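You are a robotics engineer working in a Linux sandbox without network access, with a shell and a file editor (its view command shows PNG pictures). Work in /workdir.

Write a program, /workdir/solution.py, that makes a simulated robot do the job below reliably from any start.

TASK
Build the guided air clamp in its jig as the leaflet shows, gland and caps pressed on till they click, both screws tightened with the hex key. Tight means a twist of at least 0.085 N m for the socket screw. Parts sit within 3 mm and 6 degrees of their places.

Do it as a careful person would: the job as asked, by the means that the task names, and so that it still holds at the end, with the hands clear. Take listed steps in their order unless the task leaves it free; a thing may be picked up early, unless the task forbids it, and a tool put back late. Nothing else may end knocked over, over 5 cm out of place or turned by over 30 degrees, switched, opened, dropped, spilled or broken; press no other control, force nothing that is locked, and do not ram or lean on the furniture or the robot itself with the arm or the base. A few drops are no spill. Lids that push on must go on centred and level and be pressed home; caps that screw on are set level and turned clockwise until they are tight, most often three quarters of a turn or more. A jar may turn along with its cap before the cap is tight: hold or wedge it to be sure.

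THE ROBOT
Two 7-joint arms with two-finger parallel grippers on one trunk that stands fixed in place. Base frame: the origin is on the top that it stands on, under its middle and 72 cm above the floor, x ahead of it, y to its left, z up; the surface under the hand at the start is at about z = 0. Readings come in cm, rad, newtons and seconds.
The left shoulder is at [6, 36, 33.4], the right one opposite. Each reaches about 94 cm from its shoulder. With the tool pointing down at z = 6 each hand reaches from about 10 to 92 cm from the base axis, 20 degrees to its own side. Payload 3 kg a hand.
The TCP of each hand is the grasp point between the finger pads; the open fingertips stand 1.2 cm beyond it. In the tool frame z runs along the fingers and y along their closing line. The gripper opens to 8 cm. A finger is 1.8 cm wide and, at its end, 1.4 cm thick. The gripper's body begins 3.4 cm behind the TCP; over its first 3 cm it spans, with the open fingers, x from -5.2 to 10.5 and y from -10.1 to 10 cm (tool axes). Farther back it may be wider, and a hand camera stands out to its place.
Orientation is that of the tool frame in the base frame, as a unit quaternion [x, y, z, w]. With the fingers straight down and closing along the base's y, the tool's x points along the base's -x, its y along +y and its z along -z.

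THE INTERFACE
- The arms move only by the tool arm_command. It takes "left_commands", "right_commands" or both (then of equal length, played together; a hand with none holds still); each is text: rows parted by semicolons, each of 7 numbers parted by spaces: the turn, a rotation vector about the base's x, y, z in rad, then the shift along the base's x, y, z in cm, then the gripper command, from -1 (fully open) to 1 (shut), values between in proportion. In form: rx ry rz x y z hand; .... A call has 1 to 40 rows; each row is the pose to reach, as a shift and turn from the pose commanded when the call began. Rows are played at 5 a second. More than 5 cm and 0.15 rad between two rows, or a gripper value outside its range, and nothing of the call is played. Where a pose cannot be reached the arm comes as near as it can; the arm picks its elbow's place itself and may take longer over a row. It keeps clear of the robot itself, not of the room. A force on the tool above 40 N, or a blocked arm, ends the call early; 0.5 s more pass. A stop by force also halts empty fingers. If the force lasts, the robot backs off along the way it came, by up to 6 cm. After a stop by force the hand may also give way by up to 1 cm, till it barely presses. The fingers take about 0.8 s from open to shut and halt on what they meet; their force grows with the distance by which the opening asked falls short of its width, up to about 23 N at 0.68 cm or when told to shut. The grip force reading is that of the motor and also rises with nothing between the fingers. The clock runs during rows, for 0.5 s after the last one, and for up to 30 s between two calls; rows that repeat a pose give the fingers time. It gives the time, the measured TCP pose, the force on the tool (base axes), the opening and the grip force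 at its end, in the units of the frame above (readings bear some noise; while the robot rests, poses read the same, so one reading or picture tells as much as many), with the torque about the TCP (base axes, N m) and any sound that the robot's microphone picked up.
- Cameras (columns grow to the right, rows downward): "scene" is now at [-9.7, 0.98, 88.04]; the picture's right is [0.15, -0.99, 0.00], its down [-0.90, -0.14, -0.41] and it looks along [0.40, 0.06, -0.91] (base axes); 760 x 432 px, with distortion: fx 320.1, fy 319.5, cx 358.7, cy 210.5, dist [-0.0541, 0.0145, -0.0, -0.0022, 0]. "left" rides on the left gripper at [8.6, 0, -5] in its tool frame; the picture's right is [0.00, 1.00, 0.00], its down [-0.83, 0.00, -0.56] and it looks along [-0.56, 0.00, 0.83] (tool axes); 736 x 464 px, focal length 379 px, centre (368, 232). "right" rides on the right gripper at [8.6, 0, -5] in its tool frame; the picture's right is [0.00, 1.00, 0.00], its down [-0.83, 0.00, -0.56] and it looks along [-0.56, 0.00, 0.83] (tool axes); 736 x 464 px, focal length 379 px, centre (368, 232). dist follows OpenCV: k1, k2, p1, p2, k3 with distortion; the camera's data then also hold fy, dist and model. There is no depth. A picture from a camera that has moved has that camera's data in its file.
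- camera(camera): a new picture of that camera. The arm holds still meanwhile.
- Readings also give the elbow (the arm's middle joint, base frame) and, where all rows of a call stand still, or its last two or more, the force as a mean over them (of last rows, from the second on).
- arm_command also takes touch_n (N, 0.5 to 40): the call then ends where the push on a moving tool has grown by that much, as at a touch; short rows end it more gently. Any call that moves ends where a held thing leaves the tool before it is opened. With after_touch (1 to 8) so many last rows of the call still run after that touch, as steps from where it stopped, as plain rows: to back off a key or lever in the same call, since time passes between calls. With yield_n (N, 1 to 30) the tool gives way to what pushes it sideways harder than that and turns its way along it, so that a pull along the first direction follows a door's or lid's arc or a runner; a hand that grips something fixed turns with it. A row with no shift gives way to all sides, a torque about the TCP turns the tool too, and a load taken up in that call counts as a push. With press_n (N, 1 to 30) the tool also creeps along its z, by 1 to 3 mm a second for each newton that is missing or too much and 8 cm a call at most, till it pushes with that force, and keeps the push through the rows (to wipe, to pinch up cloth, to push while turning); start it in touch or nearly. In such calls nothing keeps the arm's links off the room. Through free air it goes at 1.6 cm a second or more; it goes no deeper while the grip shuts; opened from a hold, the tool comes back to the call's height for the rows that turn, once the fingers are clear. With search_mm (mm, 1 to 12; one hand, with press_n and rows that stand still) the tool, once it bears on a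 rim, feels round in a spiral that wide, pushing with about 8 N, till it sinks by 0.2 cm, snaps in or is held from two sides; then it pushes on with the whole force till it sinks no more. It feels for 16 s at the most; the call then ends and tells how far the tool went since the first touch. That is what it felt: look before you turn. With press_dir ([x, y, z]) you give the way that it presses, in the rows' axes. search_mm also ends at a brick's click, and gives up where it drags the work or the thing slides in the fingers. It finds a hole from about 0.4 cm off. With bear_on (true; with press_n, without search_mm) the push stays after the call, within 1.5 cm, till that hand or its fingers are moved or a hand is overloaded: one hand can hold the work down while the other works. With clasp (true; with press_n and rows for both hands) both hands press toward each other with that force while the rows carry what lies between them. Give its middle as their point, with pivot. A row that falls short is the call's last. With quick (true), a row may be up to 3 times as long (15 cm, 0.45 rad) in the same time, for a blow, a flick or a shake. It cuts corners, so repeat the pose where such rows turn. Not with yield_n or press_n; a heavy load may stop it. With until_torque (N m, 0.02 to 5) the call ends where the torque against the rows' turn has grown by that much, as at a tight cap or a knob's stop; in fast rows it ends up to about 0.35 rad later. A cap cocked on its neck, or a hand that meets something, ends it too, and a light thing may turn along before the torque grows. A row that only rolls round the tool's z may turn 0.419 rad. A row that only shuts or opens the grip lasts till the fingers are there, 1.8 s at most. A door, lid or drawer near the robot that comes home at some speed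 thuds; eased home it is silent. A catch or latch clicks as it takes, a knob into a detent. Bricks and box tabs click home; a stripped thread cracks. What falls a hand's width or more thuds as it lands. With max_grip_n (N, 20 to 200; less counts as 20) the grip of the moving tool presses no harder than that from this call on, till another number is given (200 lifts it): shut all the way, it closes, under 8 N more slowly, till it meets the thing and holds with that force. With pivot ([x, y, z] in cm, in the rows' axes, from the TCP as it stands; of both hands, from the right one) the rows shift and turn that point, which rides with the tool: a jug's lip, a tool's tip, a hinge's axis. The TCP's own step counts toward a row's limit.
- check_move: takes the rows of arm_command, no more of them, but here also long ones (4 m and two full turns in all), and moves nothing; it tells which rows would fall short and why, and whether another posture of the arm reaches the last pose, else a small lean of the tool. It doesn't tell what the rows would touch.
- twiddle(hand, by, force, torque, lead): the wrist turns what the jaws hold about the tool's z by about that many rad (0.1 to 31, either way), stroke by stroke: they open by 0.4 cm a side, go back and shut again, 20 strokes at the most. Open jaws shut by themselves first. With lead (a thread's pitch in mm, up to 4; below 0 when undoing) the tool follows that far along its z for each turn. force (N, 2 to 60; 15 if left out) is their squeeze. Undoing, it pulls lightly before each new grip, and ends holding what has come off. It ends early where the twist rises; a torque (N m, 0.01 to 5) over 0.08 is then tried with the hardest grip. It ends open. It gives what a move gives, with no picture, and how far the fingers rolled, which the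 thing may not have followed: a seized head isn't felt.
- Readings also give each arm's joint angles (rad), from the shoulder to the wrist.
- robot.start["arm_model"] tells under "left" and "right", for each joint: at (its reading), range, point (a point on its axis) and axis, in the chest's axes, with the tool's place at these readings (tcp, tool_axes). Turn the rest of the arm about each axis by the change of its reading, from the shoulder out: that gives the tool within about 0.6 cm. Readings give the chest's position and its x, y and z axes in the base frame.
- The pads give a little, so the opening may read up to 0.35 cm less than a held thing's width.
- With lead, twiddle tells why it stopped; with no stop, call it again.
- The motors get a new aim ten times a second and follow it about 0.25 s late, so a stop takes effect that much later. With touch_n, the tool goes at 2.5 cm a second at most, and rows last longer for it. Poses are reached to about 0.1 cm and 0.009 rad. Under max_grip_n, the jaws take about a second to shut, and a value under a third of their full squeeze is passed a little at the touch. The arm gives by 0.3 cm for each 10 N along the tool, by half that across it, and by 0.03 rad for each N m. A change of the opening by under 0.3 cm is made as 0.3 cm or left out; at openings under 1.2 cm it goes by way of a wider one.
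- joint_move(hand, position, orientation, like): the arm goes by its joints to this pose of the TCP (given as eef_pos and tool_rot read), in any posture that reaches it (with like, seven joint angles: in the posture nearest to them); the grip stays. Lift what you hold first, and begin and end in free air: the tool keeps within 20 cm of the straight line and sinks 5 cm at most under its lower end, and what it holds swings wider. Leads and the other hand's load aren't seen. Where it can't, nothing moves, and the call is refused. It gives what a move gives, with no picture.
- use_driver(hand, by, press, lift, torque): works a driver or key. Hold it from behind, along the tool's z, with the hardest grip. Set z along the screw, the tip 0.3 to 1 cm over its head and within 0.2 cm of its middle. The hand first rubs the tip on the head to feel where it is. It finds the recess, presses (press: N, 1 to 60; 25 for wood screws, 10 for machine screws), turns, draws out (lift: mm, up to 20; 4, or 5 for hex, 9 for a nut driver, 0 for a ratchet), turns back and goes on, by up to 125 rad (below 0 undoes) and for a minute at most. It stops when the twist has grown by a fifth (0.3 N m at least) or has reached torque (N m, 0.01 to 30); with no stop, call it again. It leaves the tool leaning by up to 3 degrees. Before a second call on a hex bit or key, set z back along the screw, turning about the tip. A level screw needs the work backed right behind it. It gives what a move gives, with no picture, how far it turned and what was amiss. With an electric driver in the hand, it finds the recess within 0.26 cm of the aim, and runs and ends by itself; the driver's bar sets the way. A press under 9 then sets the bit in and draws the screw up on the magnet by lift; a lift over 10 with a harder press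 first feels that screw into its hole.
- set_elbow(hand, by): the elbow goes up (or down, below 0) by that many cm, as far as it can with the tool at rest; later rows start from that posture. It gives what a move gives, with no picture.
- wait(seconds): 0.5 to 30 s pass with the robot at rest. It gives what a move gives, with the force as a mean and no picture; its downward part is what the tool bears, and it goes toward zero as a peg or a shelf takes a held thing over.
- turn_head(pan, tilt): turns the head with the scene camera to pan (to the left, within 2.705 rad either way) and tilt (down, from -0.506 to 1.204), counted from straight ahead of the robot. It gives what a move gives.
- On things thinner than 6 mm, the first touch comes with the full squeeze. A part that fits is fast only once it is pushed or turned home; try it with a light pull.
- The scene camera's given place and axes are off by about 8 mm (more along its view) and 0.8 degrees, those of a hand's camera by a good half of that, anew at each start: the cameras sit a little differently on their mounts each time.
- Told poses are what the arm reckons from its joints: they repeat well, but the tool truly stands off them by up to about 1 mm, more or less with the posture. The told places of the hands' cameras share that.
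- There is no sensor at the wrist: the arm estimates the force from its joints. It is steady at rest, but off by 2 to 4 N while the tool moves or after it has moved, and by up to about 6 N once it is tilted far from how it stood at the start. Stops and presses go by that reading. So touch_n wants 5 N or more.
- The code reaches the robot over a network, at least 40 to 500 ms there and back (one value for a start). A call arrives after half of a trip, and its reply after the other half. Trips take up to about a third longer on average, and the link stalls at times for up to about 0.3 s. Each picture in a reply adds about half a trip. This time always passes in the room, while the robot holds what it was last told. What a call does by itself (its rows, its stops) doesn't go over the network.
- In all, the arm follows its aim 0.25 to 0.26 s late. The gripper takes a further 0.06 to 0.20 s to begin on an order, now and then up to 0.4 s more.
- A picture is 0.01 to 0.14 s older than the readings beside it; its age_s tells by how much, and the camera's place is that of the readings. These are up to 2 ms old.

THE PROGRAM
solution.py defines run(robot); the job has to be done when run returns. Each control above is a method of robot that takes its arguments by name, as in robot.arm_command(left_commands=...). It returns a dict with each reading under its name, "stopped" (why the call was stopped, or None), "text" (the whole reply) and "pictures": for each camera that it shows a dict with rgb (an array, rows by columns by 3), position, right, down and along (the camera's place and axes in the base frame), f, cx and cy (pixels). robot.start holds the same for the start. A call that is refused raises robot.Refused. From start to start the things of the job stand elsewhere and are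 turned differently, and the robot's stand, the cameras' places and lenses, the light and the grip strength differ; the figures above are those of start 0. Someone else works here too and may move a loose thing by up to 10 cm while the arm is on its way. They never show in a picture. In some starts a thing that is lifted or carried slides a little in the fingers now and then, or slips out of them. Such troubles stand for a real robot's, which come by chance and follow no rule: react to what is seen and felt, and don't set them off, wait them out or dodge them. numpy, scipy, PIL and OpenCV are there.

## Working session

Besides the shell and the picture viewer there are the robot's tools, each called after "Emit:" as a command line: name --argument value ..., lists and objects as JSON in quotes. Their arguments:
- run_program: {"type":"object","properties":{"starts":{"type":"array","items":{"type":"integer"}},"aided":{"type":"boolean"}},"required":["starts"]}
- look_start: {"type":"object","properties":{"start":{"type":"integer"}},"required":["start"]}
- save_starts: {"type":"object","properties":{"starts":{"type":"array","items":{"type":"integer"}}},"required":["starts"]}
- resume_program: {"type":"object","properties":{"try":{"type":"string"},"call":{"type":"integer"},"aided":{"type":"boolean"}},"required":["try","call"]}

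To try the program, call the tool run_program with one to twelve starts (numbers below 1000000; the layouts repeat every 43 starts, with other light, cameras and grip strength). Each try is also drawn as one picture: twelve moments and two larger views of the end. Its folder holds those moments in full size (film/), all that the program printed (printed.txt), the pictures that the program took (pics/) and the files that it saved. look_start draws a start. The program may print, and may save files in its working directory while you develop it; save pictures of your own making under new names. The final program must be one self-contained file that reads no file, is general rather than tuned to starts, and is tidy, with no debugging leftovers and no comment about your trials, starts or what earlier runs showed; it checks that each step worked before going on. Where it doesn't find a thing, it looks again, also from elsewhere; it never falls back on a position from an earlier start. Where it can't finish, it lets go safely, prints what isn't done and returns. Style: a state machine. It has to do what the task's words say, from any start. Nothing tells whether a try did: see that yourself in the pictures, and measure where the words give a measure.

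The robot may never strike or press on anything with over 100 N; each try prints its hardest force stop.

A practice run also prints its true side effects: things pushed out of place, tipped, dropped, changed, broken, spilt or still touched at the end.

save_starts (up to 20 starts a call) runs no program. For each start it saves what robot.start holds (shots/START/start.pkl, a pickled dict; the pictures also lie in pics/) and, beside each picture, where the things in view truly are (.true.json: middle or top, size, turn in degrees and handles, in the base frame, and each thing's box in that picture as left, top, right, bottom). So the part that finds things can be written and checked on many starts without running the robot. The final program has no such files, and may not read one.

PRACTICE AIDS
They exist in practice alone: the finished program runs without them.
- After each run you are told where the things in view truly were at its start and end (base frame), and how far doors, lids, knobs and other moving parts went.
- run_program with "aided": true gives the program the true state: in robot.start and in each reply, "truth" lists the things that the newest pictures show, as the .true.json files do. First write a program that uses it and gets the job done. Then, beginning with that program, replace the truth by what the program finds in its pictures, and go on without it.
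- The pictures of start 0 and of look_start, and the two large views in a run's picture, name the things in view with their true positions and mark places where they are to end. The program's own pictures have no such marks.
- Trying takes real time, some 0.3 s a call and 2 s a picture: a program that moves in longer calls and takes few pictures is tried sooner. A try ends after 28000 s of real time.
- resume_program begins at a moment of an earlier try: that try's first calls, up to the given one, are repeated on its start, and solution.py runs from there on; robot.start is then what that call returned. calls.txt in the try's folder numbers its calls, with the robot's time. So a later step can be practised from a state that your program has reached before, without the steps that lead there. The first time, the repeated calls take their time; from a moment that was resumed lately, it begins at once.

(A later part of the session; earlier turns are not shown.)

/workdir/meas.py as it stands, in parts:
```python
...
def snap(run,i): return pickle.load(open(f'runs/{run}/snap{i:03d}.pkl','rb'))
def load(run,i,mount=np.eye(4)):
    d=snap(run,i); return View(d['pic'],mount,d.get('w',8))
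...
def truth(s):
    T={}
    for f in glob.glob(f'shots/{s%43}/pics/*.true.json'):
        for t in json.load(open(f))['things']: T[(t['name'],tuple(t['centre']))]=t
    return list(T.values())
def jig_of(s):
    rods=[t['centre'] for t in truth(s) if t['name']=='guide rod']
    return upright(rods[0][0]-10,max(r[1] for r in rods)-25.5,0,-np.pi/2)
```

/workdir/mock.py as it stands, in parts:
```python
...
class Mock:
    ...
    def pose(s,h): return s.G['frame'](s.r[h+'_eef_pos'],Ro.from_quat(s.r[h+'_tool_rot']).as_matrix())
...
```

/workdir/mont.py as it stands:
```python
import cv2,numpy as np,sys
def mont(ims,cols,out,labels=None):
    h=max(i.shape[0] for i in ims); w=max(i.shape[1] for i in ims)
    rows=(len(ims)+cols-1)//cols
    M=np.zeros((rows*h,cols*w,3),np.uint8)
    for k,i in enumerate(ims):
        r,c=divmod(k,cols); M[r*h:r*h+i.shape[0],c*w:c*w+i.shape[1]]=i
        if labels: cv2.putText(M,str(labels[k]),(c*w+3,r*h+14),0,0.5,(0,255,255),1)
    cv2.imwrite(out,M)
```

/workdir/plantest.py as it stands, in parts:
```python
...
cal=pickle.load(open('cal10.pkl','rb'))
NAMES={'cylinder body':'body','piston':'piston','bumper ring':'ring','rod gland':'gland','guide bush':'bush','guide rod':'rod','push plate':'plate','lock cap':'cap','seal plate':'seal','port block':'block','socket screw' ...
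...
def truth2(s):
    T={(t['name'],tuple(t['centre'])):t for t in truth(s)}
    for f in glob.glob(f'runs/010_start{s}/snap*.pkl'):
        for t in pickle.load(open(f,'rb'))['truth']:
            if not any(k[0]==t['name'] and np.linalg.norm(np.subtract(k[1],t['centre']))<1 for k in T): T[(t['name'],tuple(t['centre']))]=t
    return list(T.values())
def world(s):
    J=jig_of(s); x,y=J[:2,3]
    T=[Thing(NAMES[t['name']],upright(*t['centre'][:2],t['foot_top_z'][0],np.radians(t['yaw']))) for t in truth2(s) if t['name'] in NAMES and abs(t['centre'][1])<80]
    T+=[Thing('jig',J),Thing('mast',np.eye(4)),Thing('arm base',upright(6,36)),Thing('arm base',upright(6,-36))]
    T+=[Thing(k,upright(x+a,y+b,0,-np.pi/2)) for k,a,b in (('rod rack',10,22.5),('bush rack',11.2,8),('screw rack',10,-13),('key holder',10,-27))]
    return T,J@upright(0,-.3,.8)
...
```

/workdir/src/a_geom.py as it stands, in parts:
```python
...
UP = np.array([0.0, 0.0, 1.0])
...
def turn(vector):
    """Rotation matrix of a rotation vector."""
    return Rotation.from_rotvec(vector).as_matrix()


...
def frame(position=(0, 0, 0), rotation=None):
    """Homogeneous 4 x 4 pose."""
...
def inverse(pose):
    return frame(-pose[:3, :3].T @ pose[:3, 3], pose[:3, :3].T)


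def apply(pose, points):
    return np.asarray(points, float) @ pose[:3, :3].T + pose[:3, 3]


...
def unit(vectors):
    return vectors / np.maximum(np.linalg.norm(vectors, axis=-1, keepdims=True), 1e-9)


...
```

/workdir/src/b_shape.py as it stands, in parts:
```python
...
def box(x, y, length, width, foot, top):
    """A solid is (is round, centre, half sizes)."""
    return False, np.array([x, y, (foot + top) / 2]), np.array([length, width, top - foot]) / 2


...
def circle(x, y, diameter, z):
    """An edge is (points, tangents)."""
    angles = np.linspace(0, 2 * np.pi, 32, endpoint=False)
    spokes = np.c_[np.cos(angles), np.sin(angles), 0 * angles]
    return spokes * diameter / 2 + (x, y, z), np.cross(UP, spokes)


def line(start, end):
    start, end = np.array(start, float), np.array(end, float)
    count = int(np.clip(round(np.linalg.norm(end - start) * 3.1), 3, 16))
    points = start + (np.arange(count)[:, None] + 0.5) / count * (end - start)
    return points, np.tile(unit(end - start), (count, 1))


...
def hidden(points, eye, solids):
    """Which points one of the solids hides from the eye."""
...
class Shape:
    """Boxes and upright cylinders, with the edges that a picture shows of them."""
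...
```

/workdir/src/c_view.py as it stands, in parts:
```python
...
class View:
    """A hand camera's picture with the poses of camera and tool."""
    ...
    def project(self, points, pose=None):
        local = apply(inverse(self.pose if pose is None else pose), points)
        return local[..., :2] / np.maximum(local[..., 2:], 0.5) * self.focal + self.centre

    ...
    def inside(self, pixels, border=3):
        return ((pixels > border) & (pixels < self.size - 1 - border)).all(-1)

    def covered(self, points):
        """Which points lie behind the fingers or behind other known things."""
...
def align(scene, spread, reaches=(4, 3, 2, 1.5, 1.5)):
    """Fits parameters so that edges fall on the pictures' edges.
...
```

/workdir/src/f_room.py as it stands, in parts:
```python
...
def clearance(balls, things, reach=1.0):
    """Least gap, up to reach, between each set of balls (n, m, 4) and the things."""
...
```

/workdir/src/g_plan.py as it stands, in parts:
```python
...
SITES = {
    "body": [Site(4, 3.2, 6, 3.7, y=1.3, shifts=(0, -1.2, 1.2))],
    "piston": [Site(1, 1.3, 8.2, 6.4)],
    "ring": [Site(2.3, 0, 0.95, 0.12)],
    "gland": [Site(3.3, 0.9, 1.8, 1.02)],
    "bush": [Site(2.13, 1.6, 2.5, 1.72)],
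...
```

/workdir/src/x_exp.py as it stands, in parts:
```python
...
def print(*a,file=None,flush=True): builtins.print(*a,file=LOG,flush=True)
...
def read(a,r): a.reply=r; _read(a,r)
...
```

```bash
cd /workdir; sed -n '/SAVED key/,$p' runs/031_start9/log.txt | cut -c1-200 | grep -v '^   \[\|^   out' | sed 's/clock//; s/J7 [-0-9.]* //'; tail -4 runs/031_start9/log.txt | cut -c1-200
```

```text
SAVED key  662.3
range -3.64774 2.07694 -0.529 1.0
rate 1.0 back 2.91874
  inhand key [-0.038  0.003  0.012 -0.001 -0.008  0.001] 0.74 78
top  664.7 tip [ 0.019 -0.103  0.631] yaw -0.01 f [ 2.4 -1.  -0.1] T [0.08, 0.14, -0.26] 1.96  None
turned  670.8 tip [-0.054  0.002 -0.429] yaw 1.05 f [ 0.5 -2.   5.1] T [0.01, 0.11, -0.01] 1.96  None
turned  681.8 tip [-0.001  0.015 -0.499] yaw 1.03 f [ 1.7 -1.2  4.9] T [-0.13, 0.52, -0.03] 1.96  None
turned  692.8 tip [-0.021  0.036 -0.579] yaw 1.04 f [ 0.1 -1.8  5.1] T [-0.11, 0.25, 0.16] 1.96  None
turned  704.2 tip [-0.024  0.042 -0.649] yaw 1.05 f [ 1.5 -1.2  4.9] T [0.22, 0.25, -0.17] 1.96  None
turned  715.0 tip [-0.024  0.053 -0.709] yaw 1.04 f [ 2.  -2.7  8.4] T [-0.42, 0.35, -0.18] 1.96  None
turned  726.0 tip [-0.061  0.011 -0.779] yaw 1.04 f [ 2.4 -0.6  6.3] T [-0.24, 0.25, -0.13] 1.96  None
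turned  737.2 tip [-0.04   0.031 -0.839] yaw 1.04 f [ 1.8 -1.5  3.4] T [-0.1, 0.36, -0.14] 1.96  None
turned  752.4 tip [-0.009  0.028 -0.919] yaw 1.05 f [ 1.9 -2.3  7.1] T [-0.03, 0.57, 0.08] 1.96  None
turned  766.9 tip [ 0.016  0.07  -0.959] yaw 1.93 f [ 1.9 -0.3 -0.6] T [0.05, 0.22, 0.0] 1.96 stopped in row 33 (right hand): the torque grew by the amount asked; the commanded pose is N
more  768.4 tip [-0.023  0.062 -0.969] yaw 1.85 f [-0.4 -2.2  6.3] T [0.18, 0.05, 0.49] 1.96  None
  inhand key [-0.018  0.002 -0.001 -0.002 -0.002 -0.001] 0.64 77
more  770.0 tip [-0.016  0.104 -0.968] yaw 1.74 f [ 0.4 -2.   5. ] T [0.24, 0.01, 0.65] 1.96  None
more  771.5 tip [-0.026  0.095 -0.968] yaw 1.65 f [ 1.4 -1.3  6. ] T [0.23, 0.01, 0.47] 1.96  None
more  772.9 tip [ 0.003  0.078 -0.948] yaw 1.55 f [0.1 2.2 3.6] T [0.26, 0.04, 0.55] 1.96  None
more  774.3 tip [-0.061  0.048 -0.978] yaw 1.45 f [-2.   3.   5.9] T [0.48, 0.16, 0.38] 1.96  None
more  775.8 tip [-0.012  0.003 -0.938] yaw 1.35 f [-2.9  2.6  7.2] T [0.45, 0.45, 0.66] 1.96  None
more  777.2 tip [-0.035 -0.019 -0.938] yaw 1.26 f [-0.6  2.2  3.3] T [0.34, -0.17, 0.5] 1.96  None
more  778.6 tip [-0.018 -0.059 -0.928] yaw 1.15 f [-1.6  4.2  5.8] T [0.22, 0.07, 0.73] 1.96  None
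  inhand key [ 0.011 -0.014 -0.001 -0.002 -0.    -0.001] 0.66 82
  inhand key [ 0.009  0.019 -0.004  0.001  0.009  0.001] 0.66 77
  site [-0.093 -0.014  0.051 -0.    -0.     0.005] 0.9 86
   out clock 779.8 tip [-0.028 -0.054 -0.956] yaw 1.16 J7 1.658 f [ 1.4  1.7 -0.9] T [-0.06, 0.23, 0.32] 1.96 stopped in row 2 (right hand): the force on the tool changed by as much as was asked; the 
   [play 14 ] t=783.3 pos [31.83  7.04 19.25] err [ 0.034  0.008 -0.77 ] f [ 2.2 -0.7 -0.1] w 1.96 39.2  
  inhand key [ 0.009  0.019 -0.004  0.001  0.009  0.001] 0.66 77
  site [-0.093 -0.014  0.051 -0.    -0.     0.005] 0.9 86
```

```bash
cd /workdir && cat > top.py <<'E'
import cv2,numpy as np
COL={'body':(200,200,200),'piston':(255,200,150),'ring':(0,128,255),'gland':(40,40,40),'bush':(60,140,200),'rod':(255,255,200),'plate':(0,0,230),'cap':(0,230,255),'seal':(0,170,0),'block':(90,40,40),'screw':(255,0,255),'key':(0,100,255),'jig':(170,80,20),'leaflet':(240,240,240),'mast':(60,60,60),'arm base':(220,220,220)}
def top(T,centre,half,px=300,extra=()):
    im=np.full((px,px,3),(90,120,150),np.uint8); k=px/2/half
    to=lambda p:np.round(np.c_[px/2-(p[:,1]-centre[1])*k,px/2-(p[:,0]-centre[0])*k]*16).astype(np.int32)
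    items=[(w[:,2].max(),t.kind,w) for t in T for c in t.shape.corners for w in [c@t.pose[:3,:3].T+t.pose[:3,3]]]
    for z,kind,w in sorted(items,key=lambda i:i[0]):
        h=cv2.convexHull(to(w)); cv2.fillConvexPoly(im,h,COL.get(kind,(190,225,235)),cv2.LINE_AA,4); cv2.polylines(im,[h],True,(0,0,0),1,cv2.LINE_AA,4)
    for p in extra:
        for q in to(p): cv2.circle(im,tuple(q//16),1,(0,255,0),-1)
    return im
E
cat > t.py <<'E'
exec(open('plantest.py').read().split("if __name__")[0])
from top import top
ims=[];lab=[]
for kind,ss in (('body',(3,7,25,36,41)),('plate',(17,22,26,32,34,41)),('ring',(0,28)),('seal',(27,)),('gland',(17,)),('block',(17,)),('cap',(36,))):
  for s in ss:
    T,B=world(s); th=next(t for t in T if t.kind==kind)
    ims.append(top(T,th.pose[:2,3],13,240)); lab.append(f'{kind} {s} {th.pose[:2,3].round()}')
mont(ims,6,'v/a.png',lab)
E
python3 t.py
```

```text
(no output)
```

View /workdir/v/a.png

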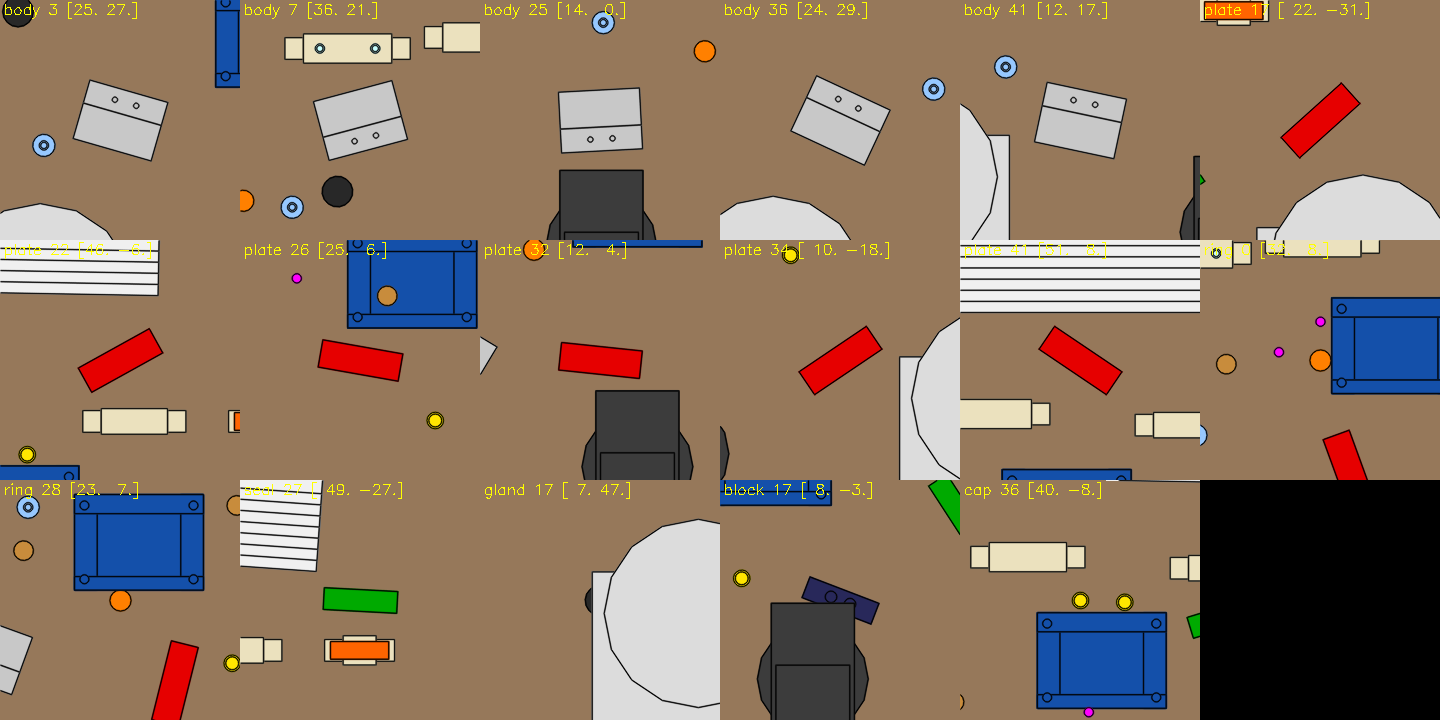

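```bash
cd /workdir && cat > t.py <<'E'
exec(open('plantest.py').read().split("if __name__")[0])
T,B=world(17)
print([(t.kind,t.pose[:2,3].round(1).tolist()) for t in T])
ims=[]
for kind in ('gland','block'):
    th=next(t for t in T if t.kind==kind)
    for i in range(1,21):
        try: v=load('010_start17',i)
        except: continue
        p=v.project(th.middle)
        if v.inside(p,25) and len(ims)<(3 if kind=='gland' else 6) and i in (1,2,3,4,11,12,13,14):
            a=np.clip(p.astype(int)-(120,100),0,v.size-(240,200)); im=np.ascontiguousarray(v.rgb[a[1]:a[1]+200,a[0]:a[0]+240,::-1]).astype(np.uint8); cv2.circle(im,tuple((p-a).astype(int)),22,(0,255,255),1); ims.append(im)
mont(ims,6,'v/a.png')
near=[]
for s in range(43):
    for t in world(s)[0]:
        if t.kind in SITES:
            d=min(np.hypot(t.pose[0,3]-6,abs(t.pose[1,3])-36),99); m=np.hypot(*t.pose[:2,3])
            if d<16.5 or m<13: near.append((s,t.kind,t.pose[:2,3].round().tolist(),round(float(d),1)))
print(near)
E
python3 t.py
```

```text
[('body', [26.5, 42.5]), ('piston', [30.6, 22.0]), ('ring', [25.9, 16.5]), ('bush', [42.0, -13.2]), ('rod', [34.0, 30.5]), ('bush', [41.1, 12.1]), ('rod', [34.0, 24.5]), ('plate', [22.1, -31.4]), ('seal', [18.2, -15.7]), ('block', [8.5, -3.0]), ('cap', [17.5, 11.0]), ('cap', [43.1, 4.4]), ('cap', [10.9, 7.7]), ('leaflet', [56.7, 10.1]), ('key', [34.0, -22.0]), ('screw', [28.0, -8.3]), ('screw', [24.9, -5.5]), ('gland', [7.4, 46.6]), ('jig', [24.0, 5.0]), ('mast', [0.0, 0.0]), ('arm base', [6.0, 36.0]), ('arm base', [6.0, -36.0]), ('rod rack', [34.0, 27.5]), ('bush rack', [35.2, 13.0]), ('screw rack', [34.0, -8.0]), ('key holder', [34.0, -22.0])]
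[(0, 'cap', [14.0, -22.0], 16.3), (1, 'block', [13.0, -2.0], 34.9), (6, 'ring', [19.0, 36.0], 12.8), (9, 'piston', [22.0, 33.0], 16.4), (12, 'piston', [15.0, 23.0], 15.9), (13, 'body', [12.0, -3.0], 33.5), (13, 'seal', [8.0, -20.0], 16.2), (13, 'screw', [17.0, -42.0], 12.7), (13, 'screw', [16.0, -24.0], 16.1), (17, 'block', [8.0, -3.0], 33.1), (17, 'gland', [7.0, 47.0], 10.7), (18, 'piston', [22.0, 31.0], 16.4), (25, 'cap', [22.0, -37.0], 15.8), (26, 'cap', [21.0, -34.0], 15.1), (29, 'cap', [13.0, -2.0], 35.1), (32, 'body', [11.0, 20.0], 16.4), (32, 'plate', [12.0, 4.0], 32.5), (33, 'cap', [13.0, 0.0], 36.1), (35, 'gland', [18.0, 30.0], 13.8), (35, 'cap', [20.0, 39.0], 13.8), (40, 'seal', [10.0, 1.0], 35.4), (41, 'piston', [18.0, 25.0], 16.3), (41, 'ring', [19.0, 42.0], 14.2)]
```

View /workdir/v/a.png

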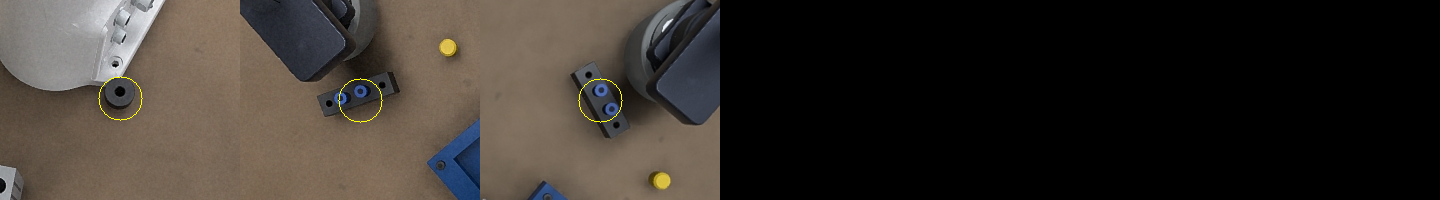

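```bash
cd /workdir && python3 - <<'E'
exec(open('meas.py').read())
ims=[np.ascontiguousarray(load(f'010_start{s}',i).rgb[:,:,::-1]).astype(np.uint8) for s,i in ((0,1),(13,4),(35,11),(41,3))]
mont(ims,2,'v/a.png')
E
```

```text
(no output)
```

View /workdir/v/a.png

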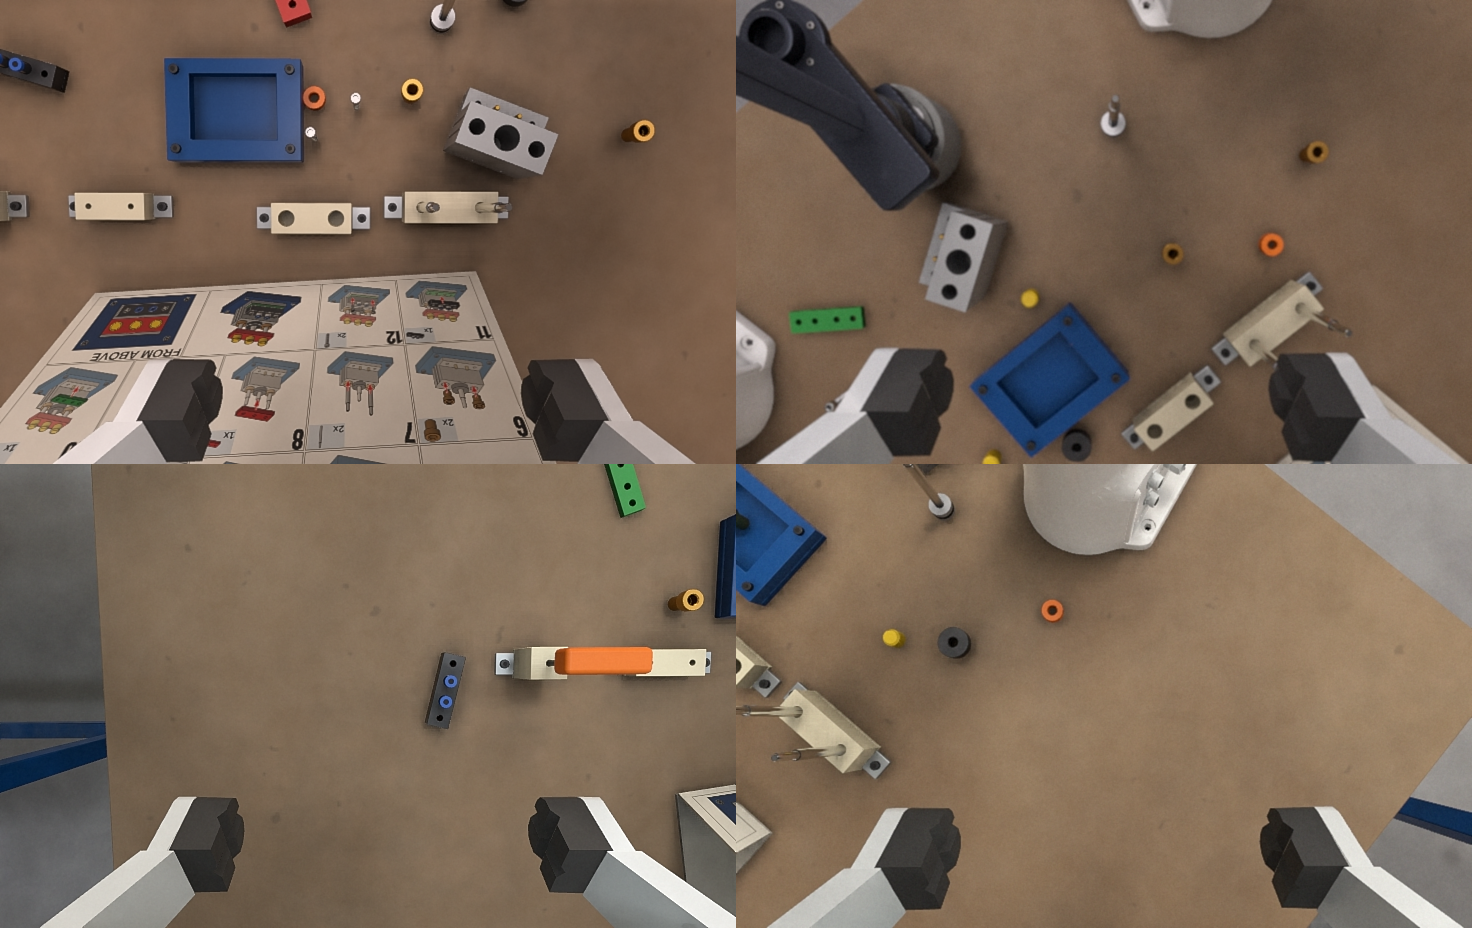

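```bash
cd /workdir && cat > t.py <<'E'
exec(open('plantest.py').read().split("if __name__")[0])
print({k:(type(v),np.shape(v)) for k,v in list(cal.items())[:3]})
E
python3 t.py; grep -n "cal10" *.py | head; python3 - <<'E'
import pickle
d=pickle.load(open('/workdir/runs/010_start0/snap001.pkl','rb')); print(d.keys(), d['truth'][0]); print({k:v for k,v in d['pic'].items() if k!='rgb'})
d=pickle.load(open('/workdir/shots/5/start.pkl','rb')); print({k:v for k,v in d['pictures']['scene'].items() if k!='rgb'}); print(d['arm_model']['left']['range'],d['arm_model']['left']['point'])
E
```

```text
{(0, 'left'): (<class 'numpy.ndarray'>, (10,)), (0, 'right'): (<class 'numpy.ndarray'>, (10,)), (3, 'left'): (<class 'numpy.ndarray'>, (10,))}
plantest.py:2:cal=pickle.load(open('cal10.pkl','rb'))
dict_keys(['pic', 'tool', 'side', 'tag', 'truth', 'w']) {'name': 'cylinder body', 'centre': [36.3, 27.3, 3.0], 'size': [8.8, 6.6, 6.0], 'yaw': -110.0, 'tilt': 0, 'foot_top_z': [0.0, 6.0]}
{'position': array([44.05, 13.93, 42.  ]), 'right': array([-1.9e-03,  1.0e+00,  8.0e-04]), 'down': array([0.9976, 0.0019, 0.0701]), 'along': array([ 7.010e-02,  9.000e-04, -9.976e-01]), 'f': 379.4, 'cx': 368.0, 'cy': 232.0, 'age_s': 0.046}
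{'position': array([-9.58, -0.97, 88.14]), 'right': array([-0.1488, -0.9889,  0.    ]), 'down': array([-0.8972,  0.135 , -0.4205]), 'along': array([ 0.4158, -0.0626, -0.9073]), 'f': 327.1, 'cx': 358.7, 'cy': 210.5, 'fy': 326.5, 'dist': array([-0.0541,  0.0145, -0.    , -0.0022,  0.    ]), 'model': 'radial', 'age_s': 0.102}
[[-2.86234, 2.86234], [-1.72788, 1.72788], [-2.86234, 2.86234], [0.10472, 3.03687], [-2.86234, 2.86234], [-0.57596, 3.12414], [-3.64774, 2.07694]] [[6.0, 36.0, 0.0], [6.0, 36.0, 0.0], [-6.74, 37.65, 28.87], [0.61, 35.95, 32.22], [37.1, 28.6, 19.67], [37.1, 28.6, 19.67], [45.7, 26.96, 8.94]]
```

```bash
cd /workdir && cat > t.py <<'E'
exec(open('plantest.py').read().split("if __name__")[0])
from collections import defaultdict
D=defaultdict(list)
for s in (0,3,8,9,13,16,17,36,41):
    T,B=world(s)
    for i in range(1,21):
        try: d=snap(f'010_start{s}',i)
        except: continue
        c=cal[s,d['side']]; v=View(d['pic'],frame(c[:3],turn(c[3:6])),8)
        L=np.log(v.smooth+6); a=L[...,0]-L[...,1]; b=L[...,2]-L[...,1]; l=L.mean(2)
        m=(a>.08)&(a<.5)&(b<-.08)&(b>-.5); t=np.array([np.median(z[m]) for z in (a,b,l)])
        if i in(1,11): print(s,i,t,m.mean().round(2),end=' | ')
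        F=np.dstack([a,b,l])-t
        for th in T:
            if th.kind in('mast','arm base','leaflet'): continue
            v.screens=[(o.shape.solids,o.pose) for o in T if o is not th]
            for k,(rd,ce,h) in enumerate(th.shape.solids):
                if th.kind not in('body','block','piston','key','bush','screw','gland') and k: continue
                if th.kind=='jig': rd,ce,h=th.shape.solids[4]
                if k>1: continue
                ang=np.linspace(0,6.28,12,endpoint=False)
                ring=np.c_[np.cos(ang),np.sin(ang),0*ang]
                if not rd: ring=ring/np.abs(ring).max(1,keepdims=True)
                for nm,P in (('top',ce+ring*h*.75+UP*h[2]),('side',ce+ring*h*1.001)):
                    W=apply(th.pose,P); px=v.project(W)
                    ok=v.inside(px)&~v.covered(W)&~hidden(P,apply(inverse(th.pose),v.pose[:3,3]),th.shape.solids)
                    if nm=='side': ok&=(unit(apply(inverse(th.pose),v.pose[:3,3])-P)*ring).sum(1)>.3
                    q=np.round(px[ok]).astype(int); D[th.kind,k,nm]+=list(F[q[:,1],q[:,0]])
        rng=np.random.default_rng(0); W=np.c_[rng.uniform(10,55,300),rng.uniform(-55,55,300),np.zeros(300)]
        v.screens=[(o.shape.solids,o.pose) for o in T]; px=v.project(W); ok=v.inside(px)&~v.covered(W)&(clearance(np.c_[W,0*W[:,0]][:,None],T,.5)>.4)
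        q=np.round(px[ok]).astype(int); D['table',0,'']+=list(F[q[:,1],q[:,0]])
print()
for k in sorted(D):
    X=np.array(D[k])
    if len(X)>20: print(k,len(X),*[np.percentile(X[:,j],(2,50,98) if k[0]=='table' else (8,50,92)).round(2) for j in range(3)])
E
python3 t.py
```

```text
0 1 [ 0.235 -0.21   4.615] 0.81 | 0 11 [ 0.138 -0.164  4.398] 0.66 | 3 1 [ 0.174 -0.194  4.602] 0.63 | 3 11 [ 0.144 -0.179  4.589] 0.64 | 8 1 [ 0.187 -0.194  4.717] 0.7 | 8 11 [ 0.151 -0.188  4.699] 0.75 | 9 1 [ 0.165 -0.205  4.759] 0.64 | 9 11 [ 0.163 -0.195  4.707] 0.72 | 13 1 [ 0.211 -0.209  4.548] 0.65 | 13 11 [ 0.183 -0.214  4.646] 0.64 | 16 1 [ 0.15  -0.183  4.63 ] 0.72 | 16 11 [ 0.14  -0.191  4.7  ] 0.66 | 17 1 [ 0.159 -0.183  4.59 ] 0.52 | 17 11 [ 0.131 -0.165  4.605] 0.63 | 36 1 [ 0.173 -0.182  4.849] 0.73 | 36 11 [ 0.208 -0.242  4.675] 0.69 | 41 1 [ 0.189 -0.237  4.763] 0.69 | 41 11 [ 0.176 -0.203  4.745] 0.75 | 
('block', 0, 'side') 302 [-0.07 -0.03  0.  ] [0.02 0.07 0.13] [-1.54 -1.26 -0.72]
('block', 0, 'top') 1026 [-0.2  -0.17 -0.12] [0.19 0.22 0.28] [-2.43 -0.53 -0.22]
('block', 1, 'side') 298 [-0.45 -0.21 -0.06] [0.11 0.33 0.65] [-1.52 -1.19 -0.67]
('block', 1, 'top') 1068 [-0.62 -0.52 -0.4 ] [0.62 0.71 0.76] [-0.19  0.03  0.18]
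('body', 0, 'side') 213 [-0.15 -0.1  -0.08] [0.1  0.13 0.18] [-0.54 -0.41 -0.19]
('body', 0, 'top') 535 [-0.19 -0.18 -0.17] [0.2  0.21 0.22] [-1.3  0.4  0.6]
('body', 1, 'side') 177 [-0.12 -0.09 -0.06] [0.09 0.12 0.16] [-0.68 -0.49 -0.28]
('body', 1, 'top') 486 [-0.19 -0.18 -0.17] [0.2  0.21 0.22] [-0.54  0.17  0.4 ]
('bush', 0, 'side') 472 [0.15 0.26 0.29] [-0.82 -0.66 -0.34] [-0.99 -0.77 -0.54]
('bush', 0, 'top') 1883 [0.05 0.1  0.13] [-0.49 -0.44 -0.32] [-0.23  0.05  0.51]
('bush', 1, 'side') 492 [0.16 0.26 0.3 ] [-0.82 -0.65 -0.33] [-1.16 -0.94 -0.7 ]
('bush rack', 0, 'side') 319 [-0.12 -0.09 -0.07] [0.   0.03 0.05] [-0.3  -0.02  0.29]
('bush rack', 0, 'top') 1247 [-0.14 -0.12 -0.1 ] [-0.01  0.06  0.07] [-0.36  0.6   0.75]
('cap', 0, 'side') 818 [0.03 0.06 0.08] [-1.38 -1.14 -0.64] [-0.97 -0.66 -0.28]
('cap', 0, 'top') 1117 [-0.02 -0.    0.02] [-1.17 -1.   -0.83] [-0.2   0.09  0.29]
('gland', 0, 'side') 155 [-0.1  -0.05 -0.  ] [0.04 0.11 0.19] [-1.66 -1.35 -1.05]
('gland', 0, 'top') 673 [-0.18 -0.17 -0.15] [0.2  0.22 0.23] [-0.68 -0.48 -0.19]
('gland', 1, 'side') 26 [-0.08 -0.03  0.05] [-0.03  0.08  0.13] [-2.28 -1.82 -1.33]
('jig', 0, 'side') 234 [-1.25 -0.81 -0.2 ] [0.38 0.75 0.91] [-1.65 -1.09 -0.48]
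('jig', 0, 'top') 1163 [-0.9  -0.69 -0.39] [0.52 0.68 0.73] [-0.54 -0.31  0.08]
('key', 0, 'side') 56 [0.48 0.55 0.57] [-0.95 -0.81 -0.47] [-0.66 -0.44 -0.22]
('key', 0, 'top') 182 [0.38 0.45 0.49] [-0.67 -0.5  -0.41] [-0.09  0.05  0.24]
('key', 1, 'side') 111 [-0.12 -0.1  -0.06] [0.02 0.05 0.1 ] [-0.97 -0.73  0.05]
('key holder', 0, 'side') 212 [-0.1  -0.09 -0.07] [-0.    0.01  0.04] [-0.11  0.16  0.33]
('key holder', 0, 'top') 500 [-0.13 -0.12 -0.11] [0.04 0.06 0.07] [0.34 0.56 0.67]
('piston', 0, 'side') 244 [-0.1  -0.06 -0.01] [0.04 0.11 0.15] [-1.71 -1.18 -0.66]
('piston', 0, 'top') 694 [-0.18 -0.17 -0.16] [0.2  0.21 0.22] [0.17 0.44 0.7 ]
('piston', 1, 'side') 190 [-0.03  0.01  0.02] [-0.04 -0.02  0.04] [-0.41 -0.22 -0.05]
('piston', 1, 'top') 303 [-0.15 -0.08 -0.01] [0.03 0.11 0.19] [-0.48 -0.24  0.18]
('plate', 0, 'side') 259 [0.55 0.98 1.08] [-0.04  0.01  0.07] [-1.24 -0.92 -0.45]
('plate', 0, 'top') 874 [0.67 0.84 1.12] [0.09 0.14 0.16] [-1.01 -0.17  0.05]
('ring', 0, 'side') 258 [0.38 0.54 0.6 ] [-0.87 -0.63 -0.3 ] [-1.18 -0.82 -0.46]
('ring', 0, 'top') 1354 [0.35 0.42 0.48] [-0.57 -0.4  -0.27] [-0.1   0.14  0.3 ]
('rod', 0, 'side') 378 [-0.13 -0.12 -0.1 ] [0.02 0.05 0.06] [0.12 0.36 0.49]
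('rod', 0, 'top') 581 [-0.14 -0.09 -0.03] [0.03 0.1  0.16] [-0.49 -0.18  0.24]
('rod rack', 0, 'side') 258 [-0.11 -0.1  -0.08] [0.01 0.02 0.04] [-0.29 -0.06  0.26]
('rod rack', 0, 'top') 573 [-0.13 -0.12 -0.12] [0.04 0.06 0.07] [0.24 0.52 0.66]
('screw', 0, 'side') 553 [-0.21 -0.05  0.01] [-0.01  0.06  0.4 ] [-0.59 -0.3   0.15]
('screw', 0, 'top') 2357 [-0.18 -0.15 -0.1 ] [0.11 0.18 0.2 ] [-0.08  0.33  0.72]
('screw', 1, 'side') 501 [-0.18 -0.15 -0.1 ] [0.13 0.18 0.22] [-0.2   0.26  0.61]
('screw rack', 0, 'side') 367 [-0.12 -0.09 -0.07] [0.01 0.03 0.06] [-0.17  0.02  0.26]
('screw rack', 0, 'top') 1371 [-0.14 -0.12 -0.11] [0.05 0.06 0.07] [0.43 0.62 0.72]
('seal', 0, 'side') 298 [-0.94 -0.74 -0.33] [-0.58 -0.46 -0.21] [-1.25 -0.91 -0.37]
('seal', 0, 'top') 970 [-1.03 -0.87 -0.67] [-0.51 -0.37 -0.26] [-1.4  -0.13  0.02]
('table', 0, '') 15212 [-0.02  0.    0.02] [-0.03 -0.    0.03] [-0.35 -0.    0.19]
```

```bash
cd /workdir && cat > t.py <<'E'
exec(open('plantest.py').read().split("if __name__")[0])
print({tuple(t['size']) for s in range(43) for t in truth(s) if t['name']=='leaflet'})
print([(s,t['centre'][:2],t['yaw'],jig_of(s)[:2,3].tolist()) for s in range(0,43,4) for t in truth(s) if t['name']=='leaflet'])
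print([(s,t['name'],t['tilt'],t['foot_top_z']) for s in range(43) for t in truth2(s) if t['name'] in NAMES and (t['tilt']>2 or t['foot_top_z'][0]>.05 and t['name'] not in('guide rod','tee handle hex key'))])
# fit leaflet
res=[]
for s in (0,3,8,9,13,16,17,36,41):
    T,B=world(s); L=next(t for t in T if t.kind=='leaflet')
    V=[]
    for i in (1,2,11,12):
        d=snap(f'010_start{s}',i); c=cal[s,d['side']]; V.append(View(d['pic'],frame(c[:3],turn(c[3:6])),8))
    def sc(p):
        a,b,h,r=21.25+p[0],10+p[1],26.6+p[2],.3+p[3]
        sh=Shape([],[line((-a,-b,0),(a,-b,0)),line((-a,-b,0),(-a,-r,h)),line((a,-b,0),(a,-r,h)),line((-a,-r,h),(a,-r,h))],[box(0,0,1,1,0,1)])
        sh.edges=[(np.linspace(e[0][0],e[0][-1],16),np.tile(e[1][0],(16,1))) for e in sh.edges]
        return [(v,sh,L.pose,v.pose) for v in V]
    print(s,*align(sc,[.5,.5,.5,.3],(16,12,8,6,4,3,2,2)))
E
python3 t.py
```

```text
{(42.0, 19.3, 26.5)}
[(0, [61.9, 5.5], -87.0, [34.0, 0.0]), (8, [68.5, 9.4], -90.0, [34.0, 10.0]), (12, [62.9, 8.6], -77.0, [34.0, 0.0]), (28, [60.6, 4.4], -88.0, [29.0, 5.0]), (36, [63.4, -17.7], -91.0, [34.0, -10.0]), (40, [67.5, 17.8], -88.0, [34.0, 15.0])]
[(2, 'guide bush', 0, [0.8, 3.3]), (9, 'socket screw', 37, [0.1, 3.9]), (20, 'guide bush', 0, [0.8, 3.3]), (26, 'guide bush', 0, [0.8, 3.3]), (34, 'guide bush', 0, [0.8, 3.3]), (38, 'guide bush', 0, [0.8, 3.3]), (41, 'guide bush', 0, [0.8, 3.3])]
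0 [-0.358 -0.432  0.201  0.214] 0.5679012345679012 81Traceback (most recent call last):
  File "/workdir/t.py", line 8, in <module>
    T,B=world(s); L=next(t for t in T if t.kind=='leaflet')
                    ~~~~^^^^^^^^^^^^^^^^^^^^^^^^^^^^^^^^^^^
StopIteration
```

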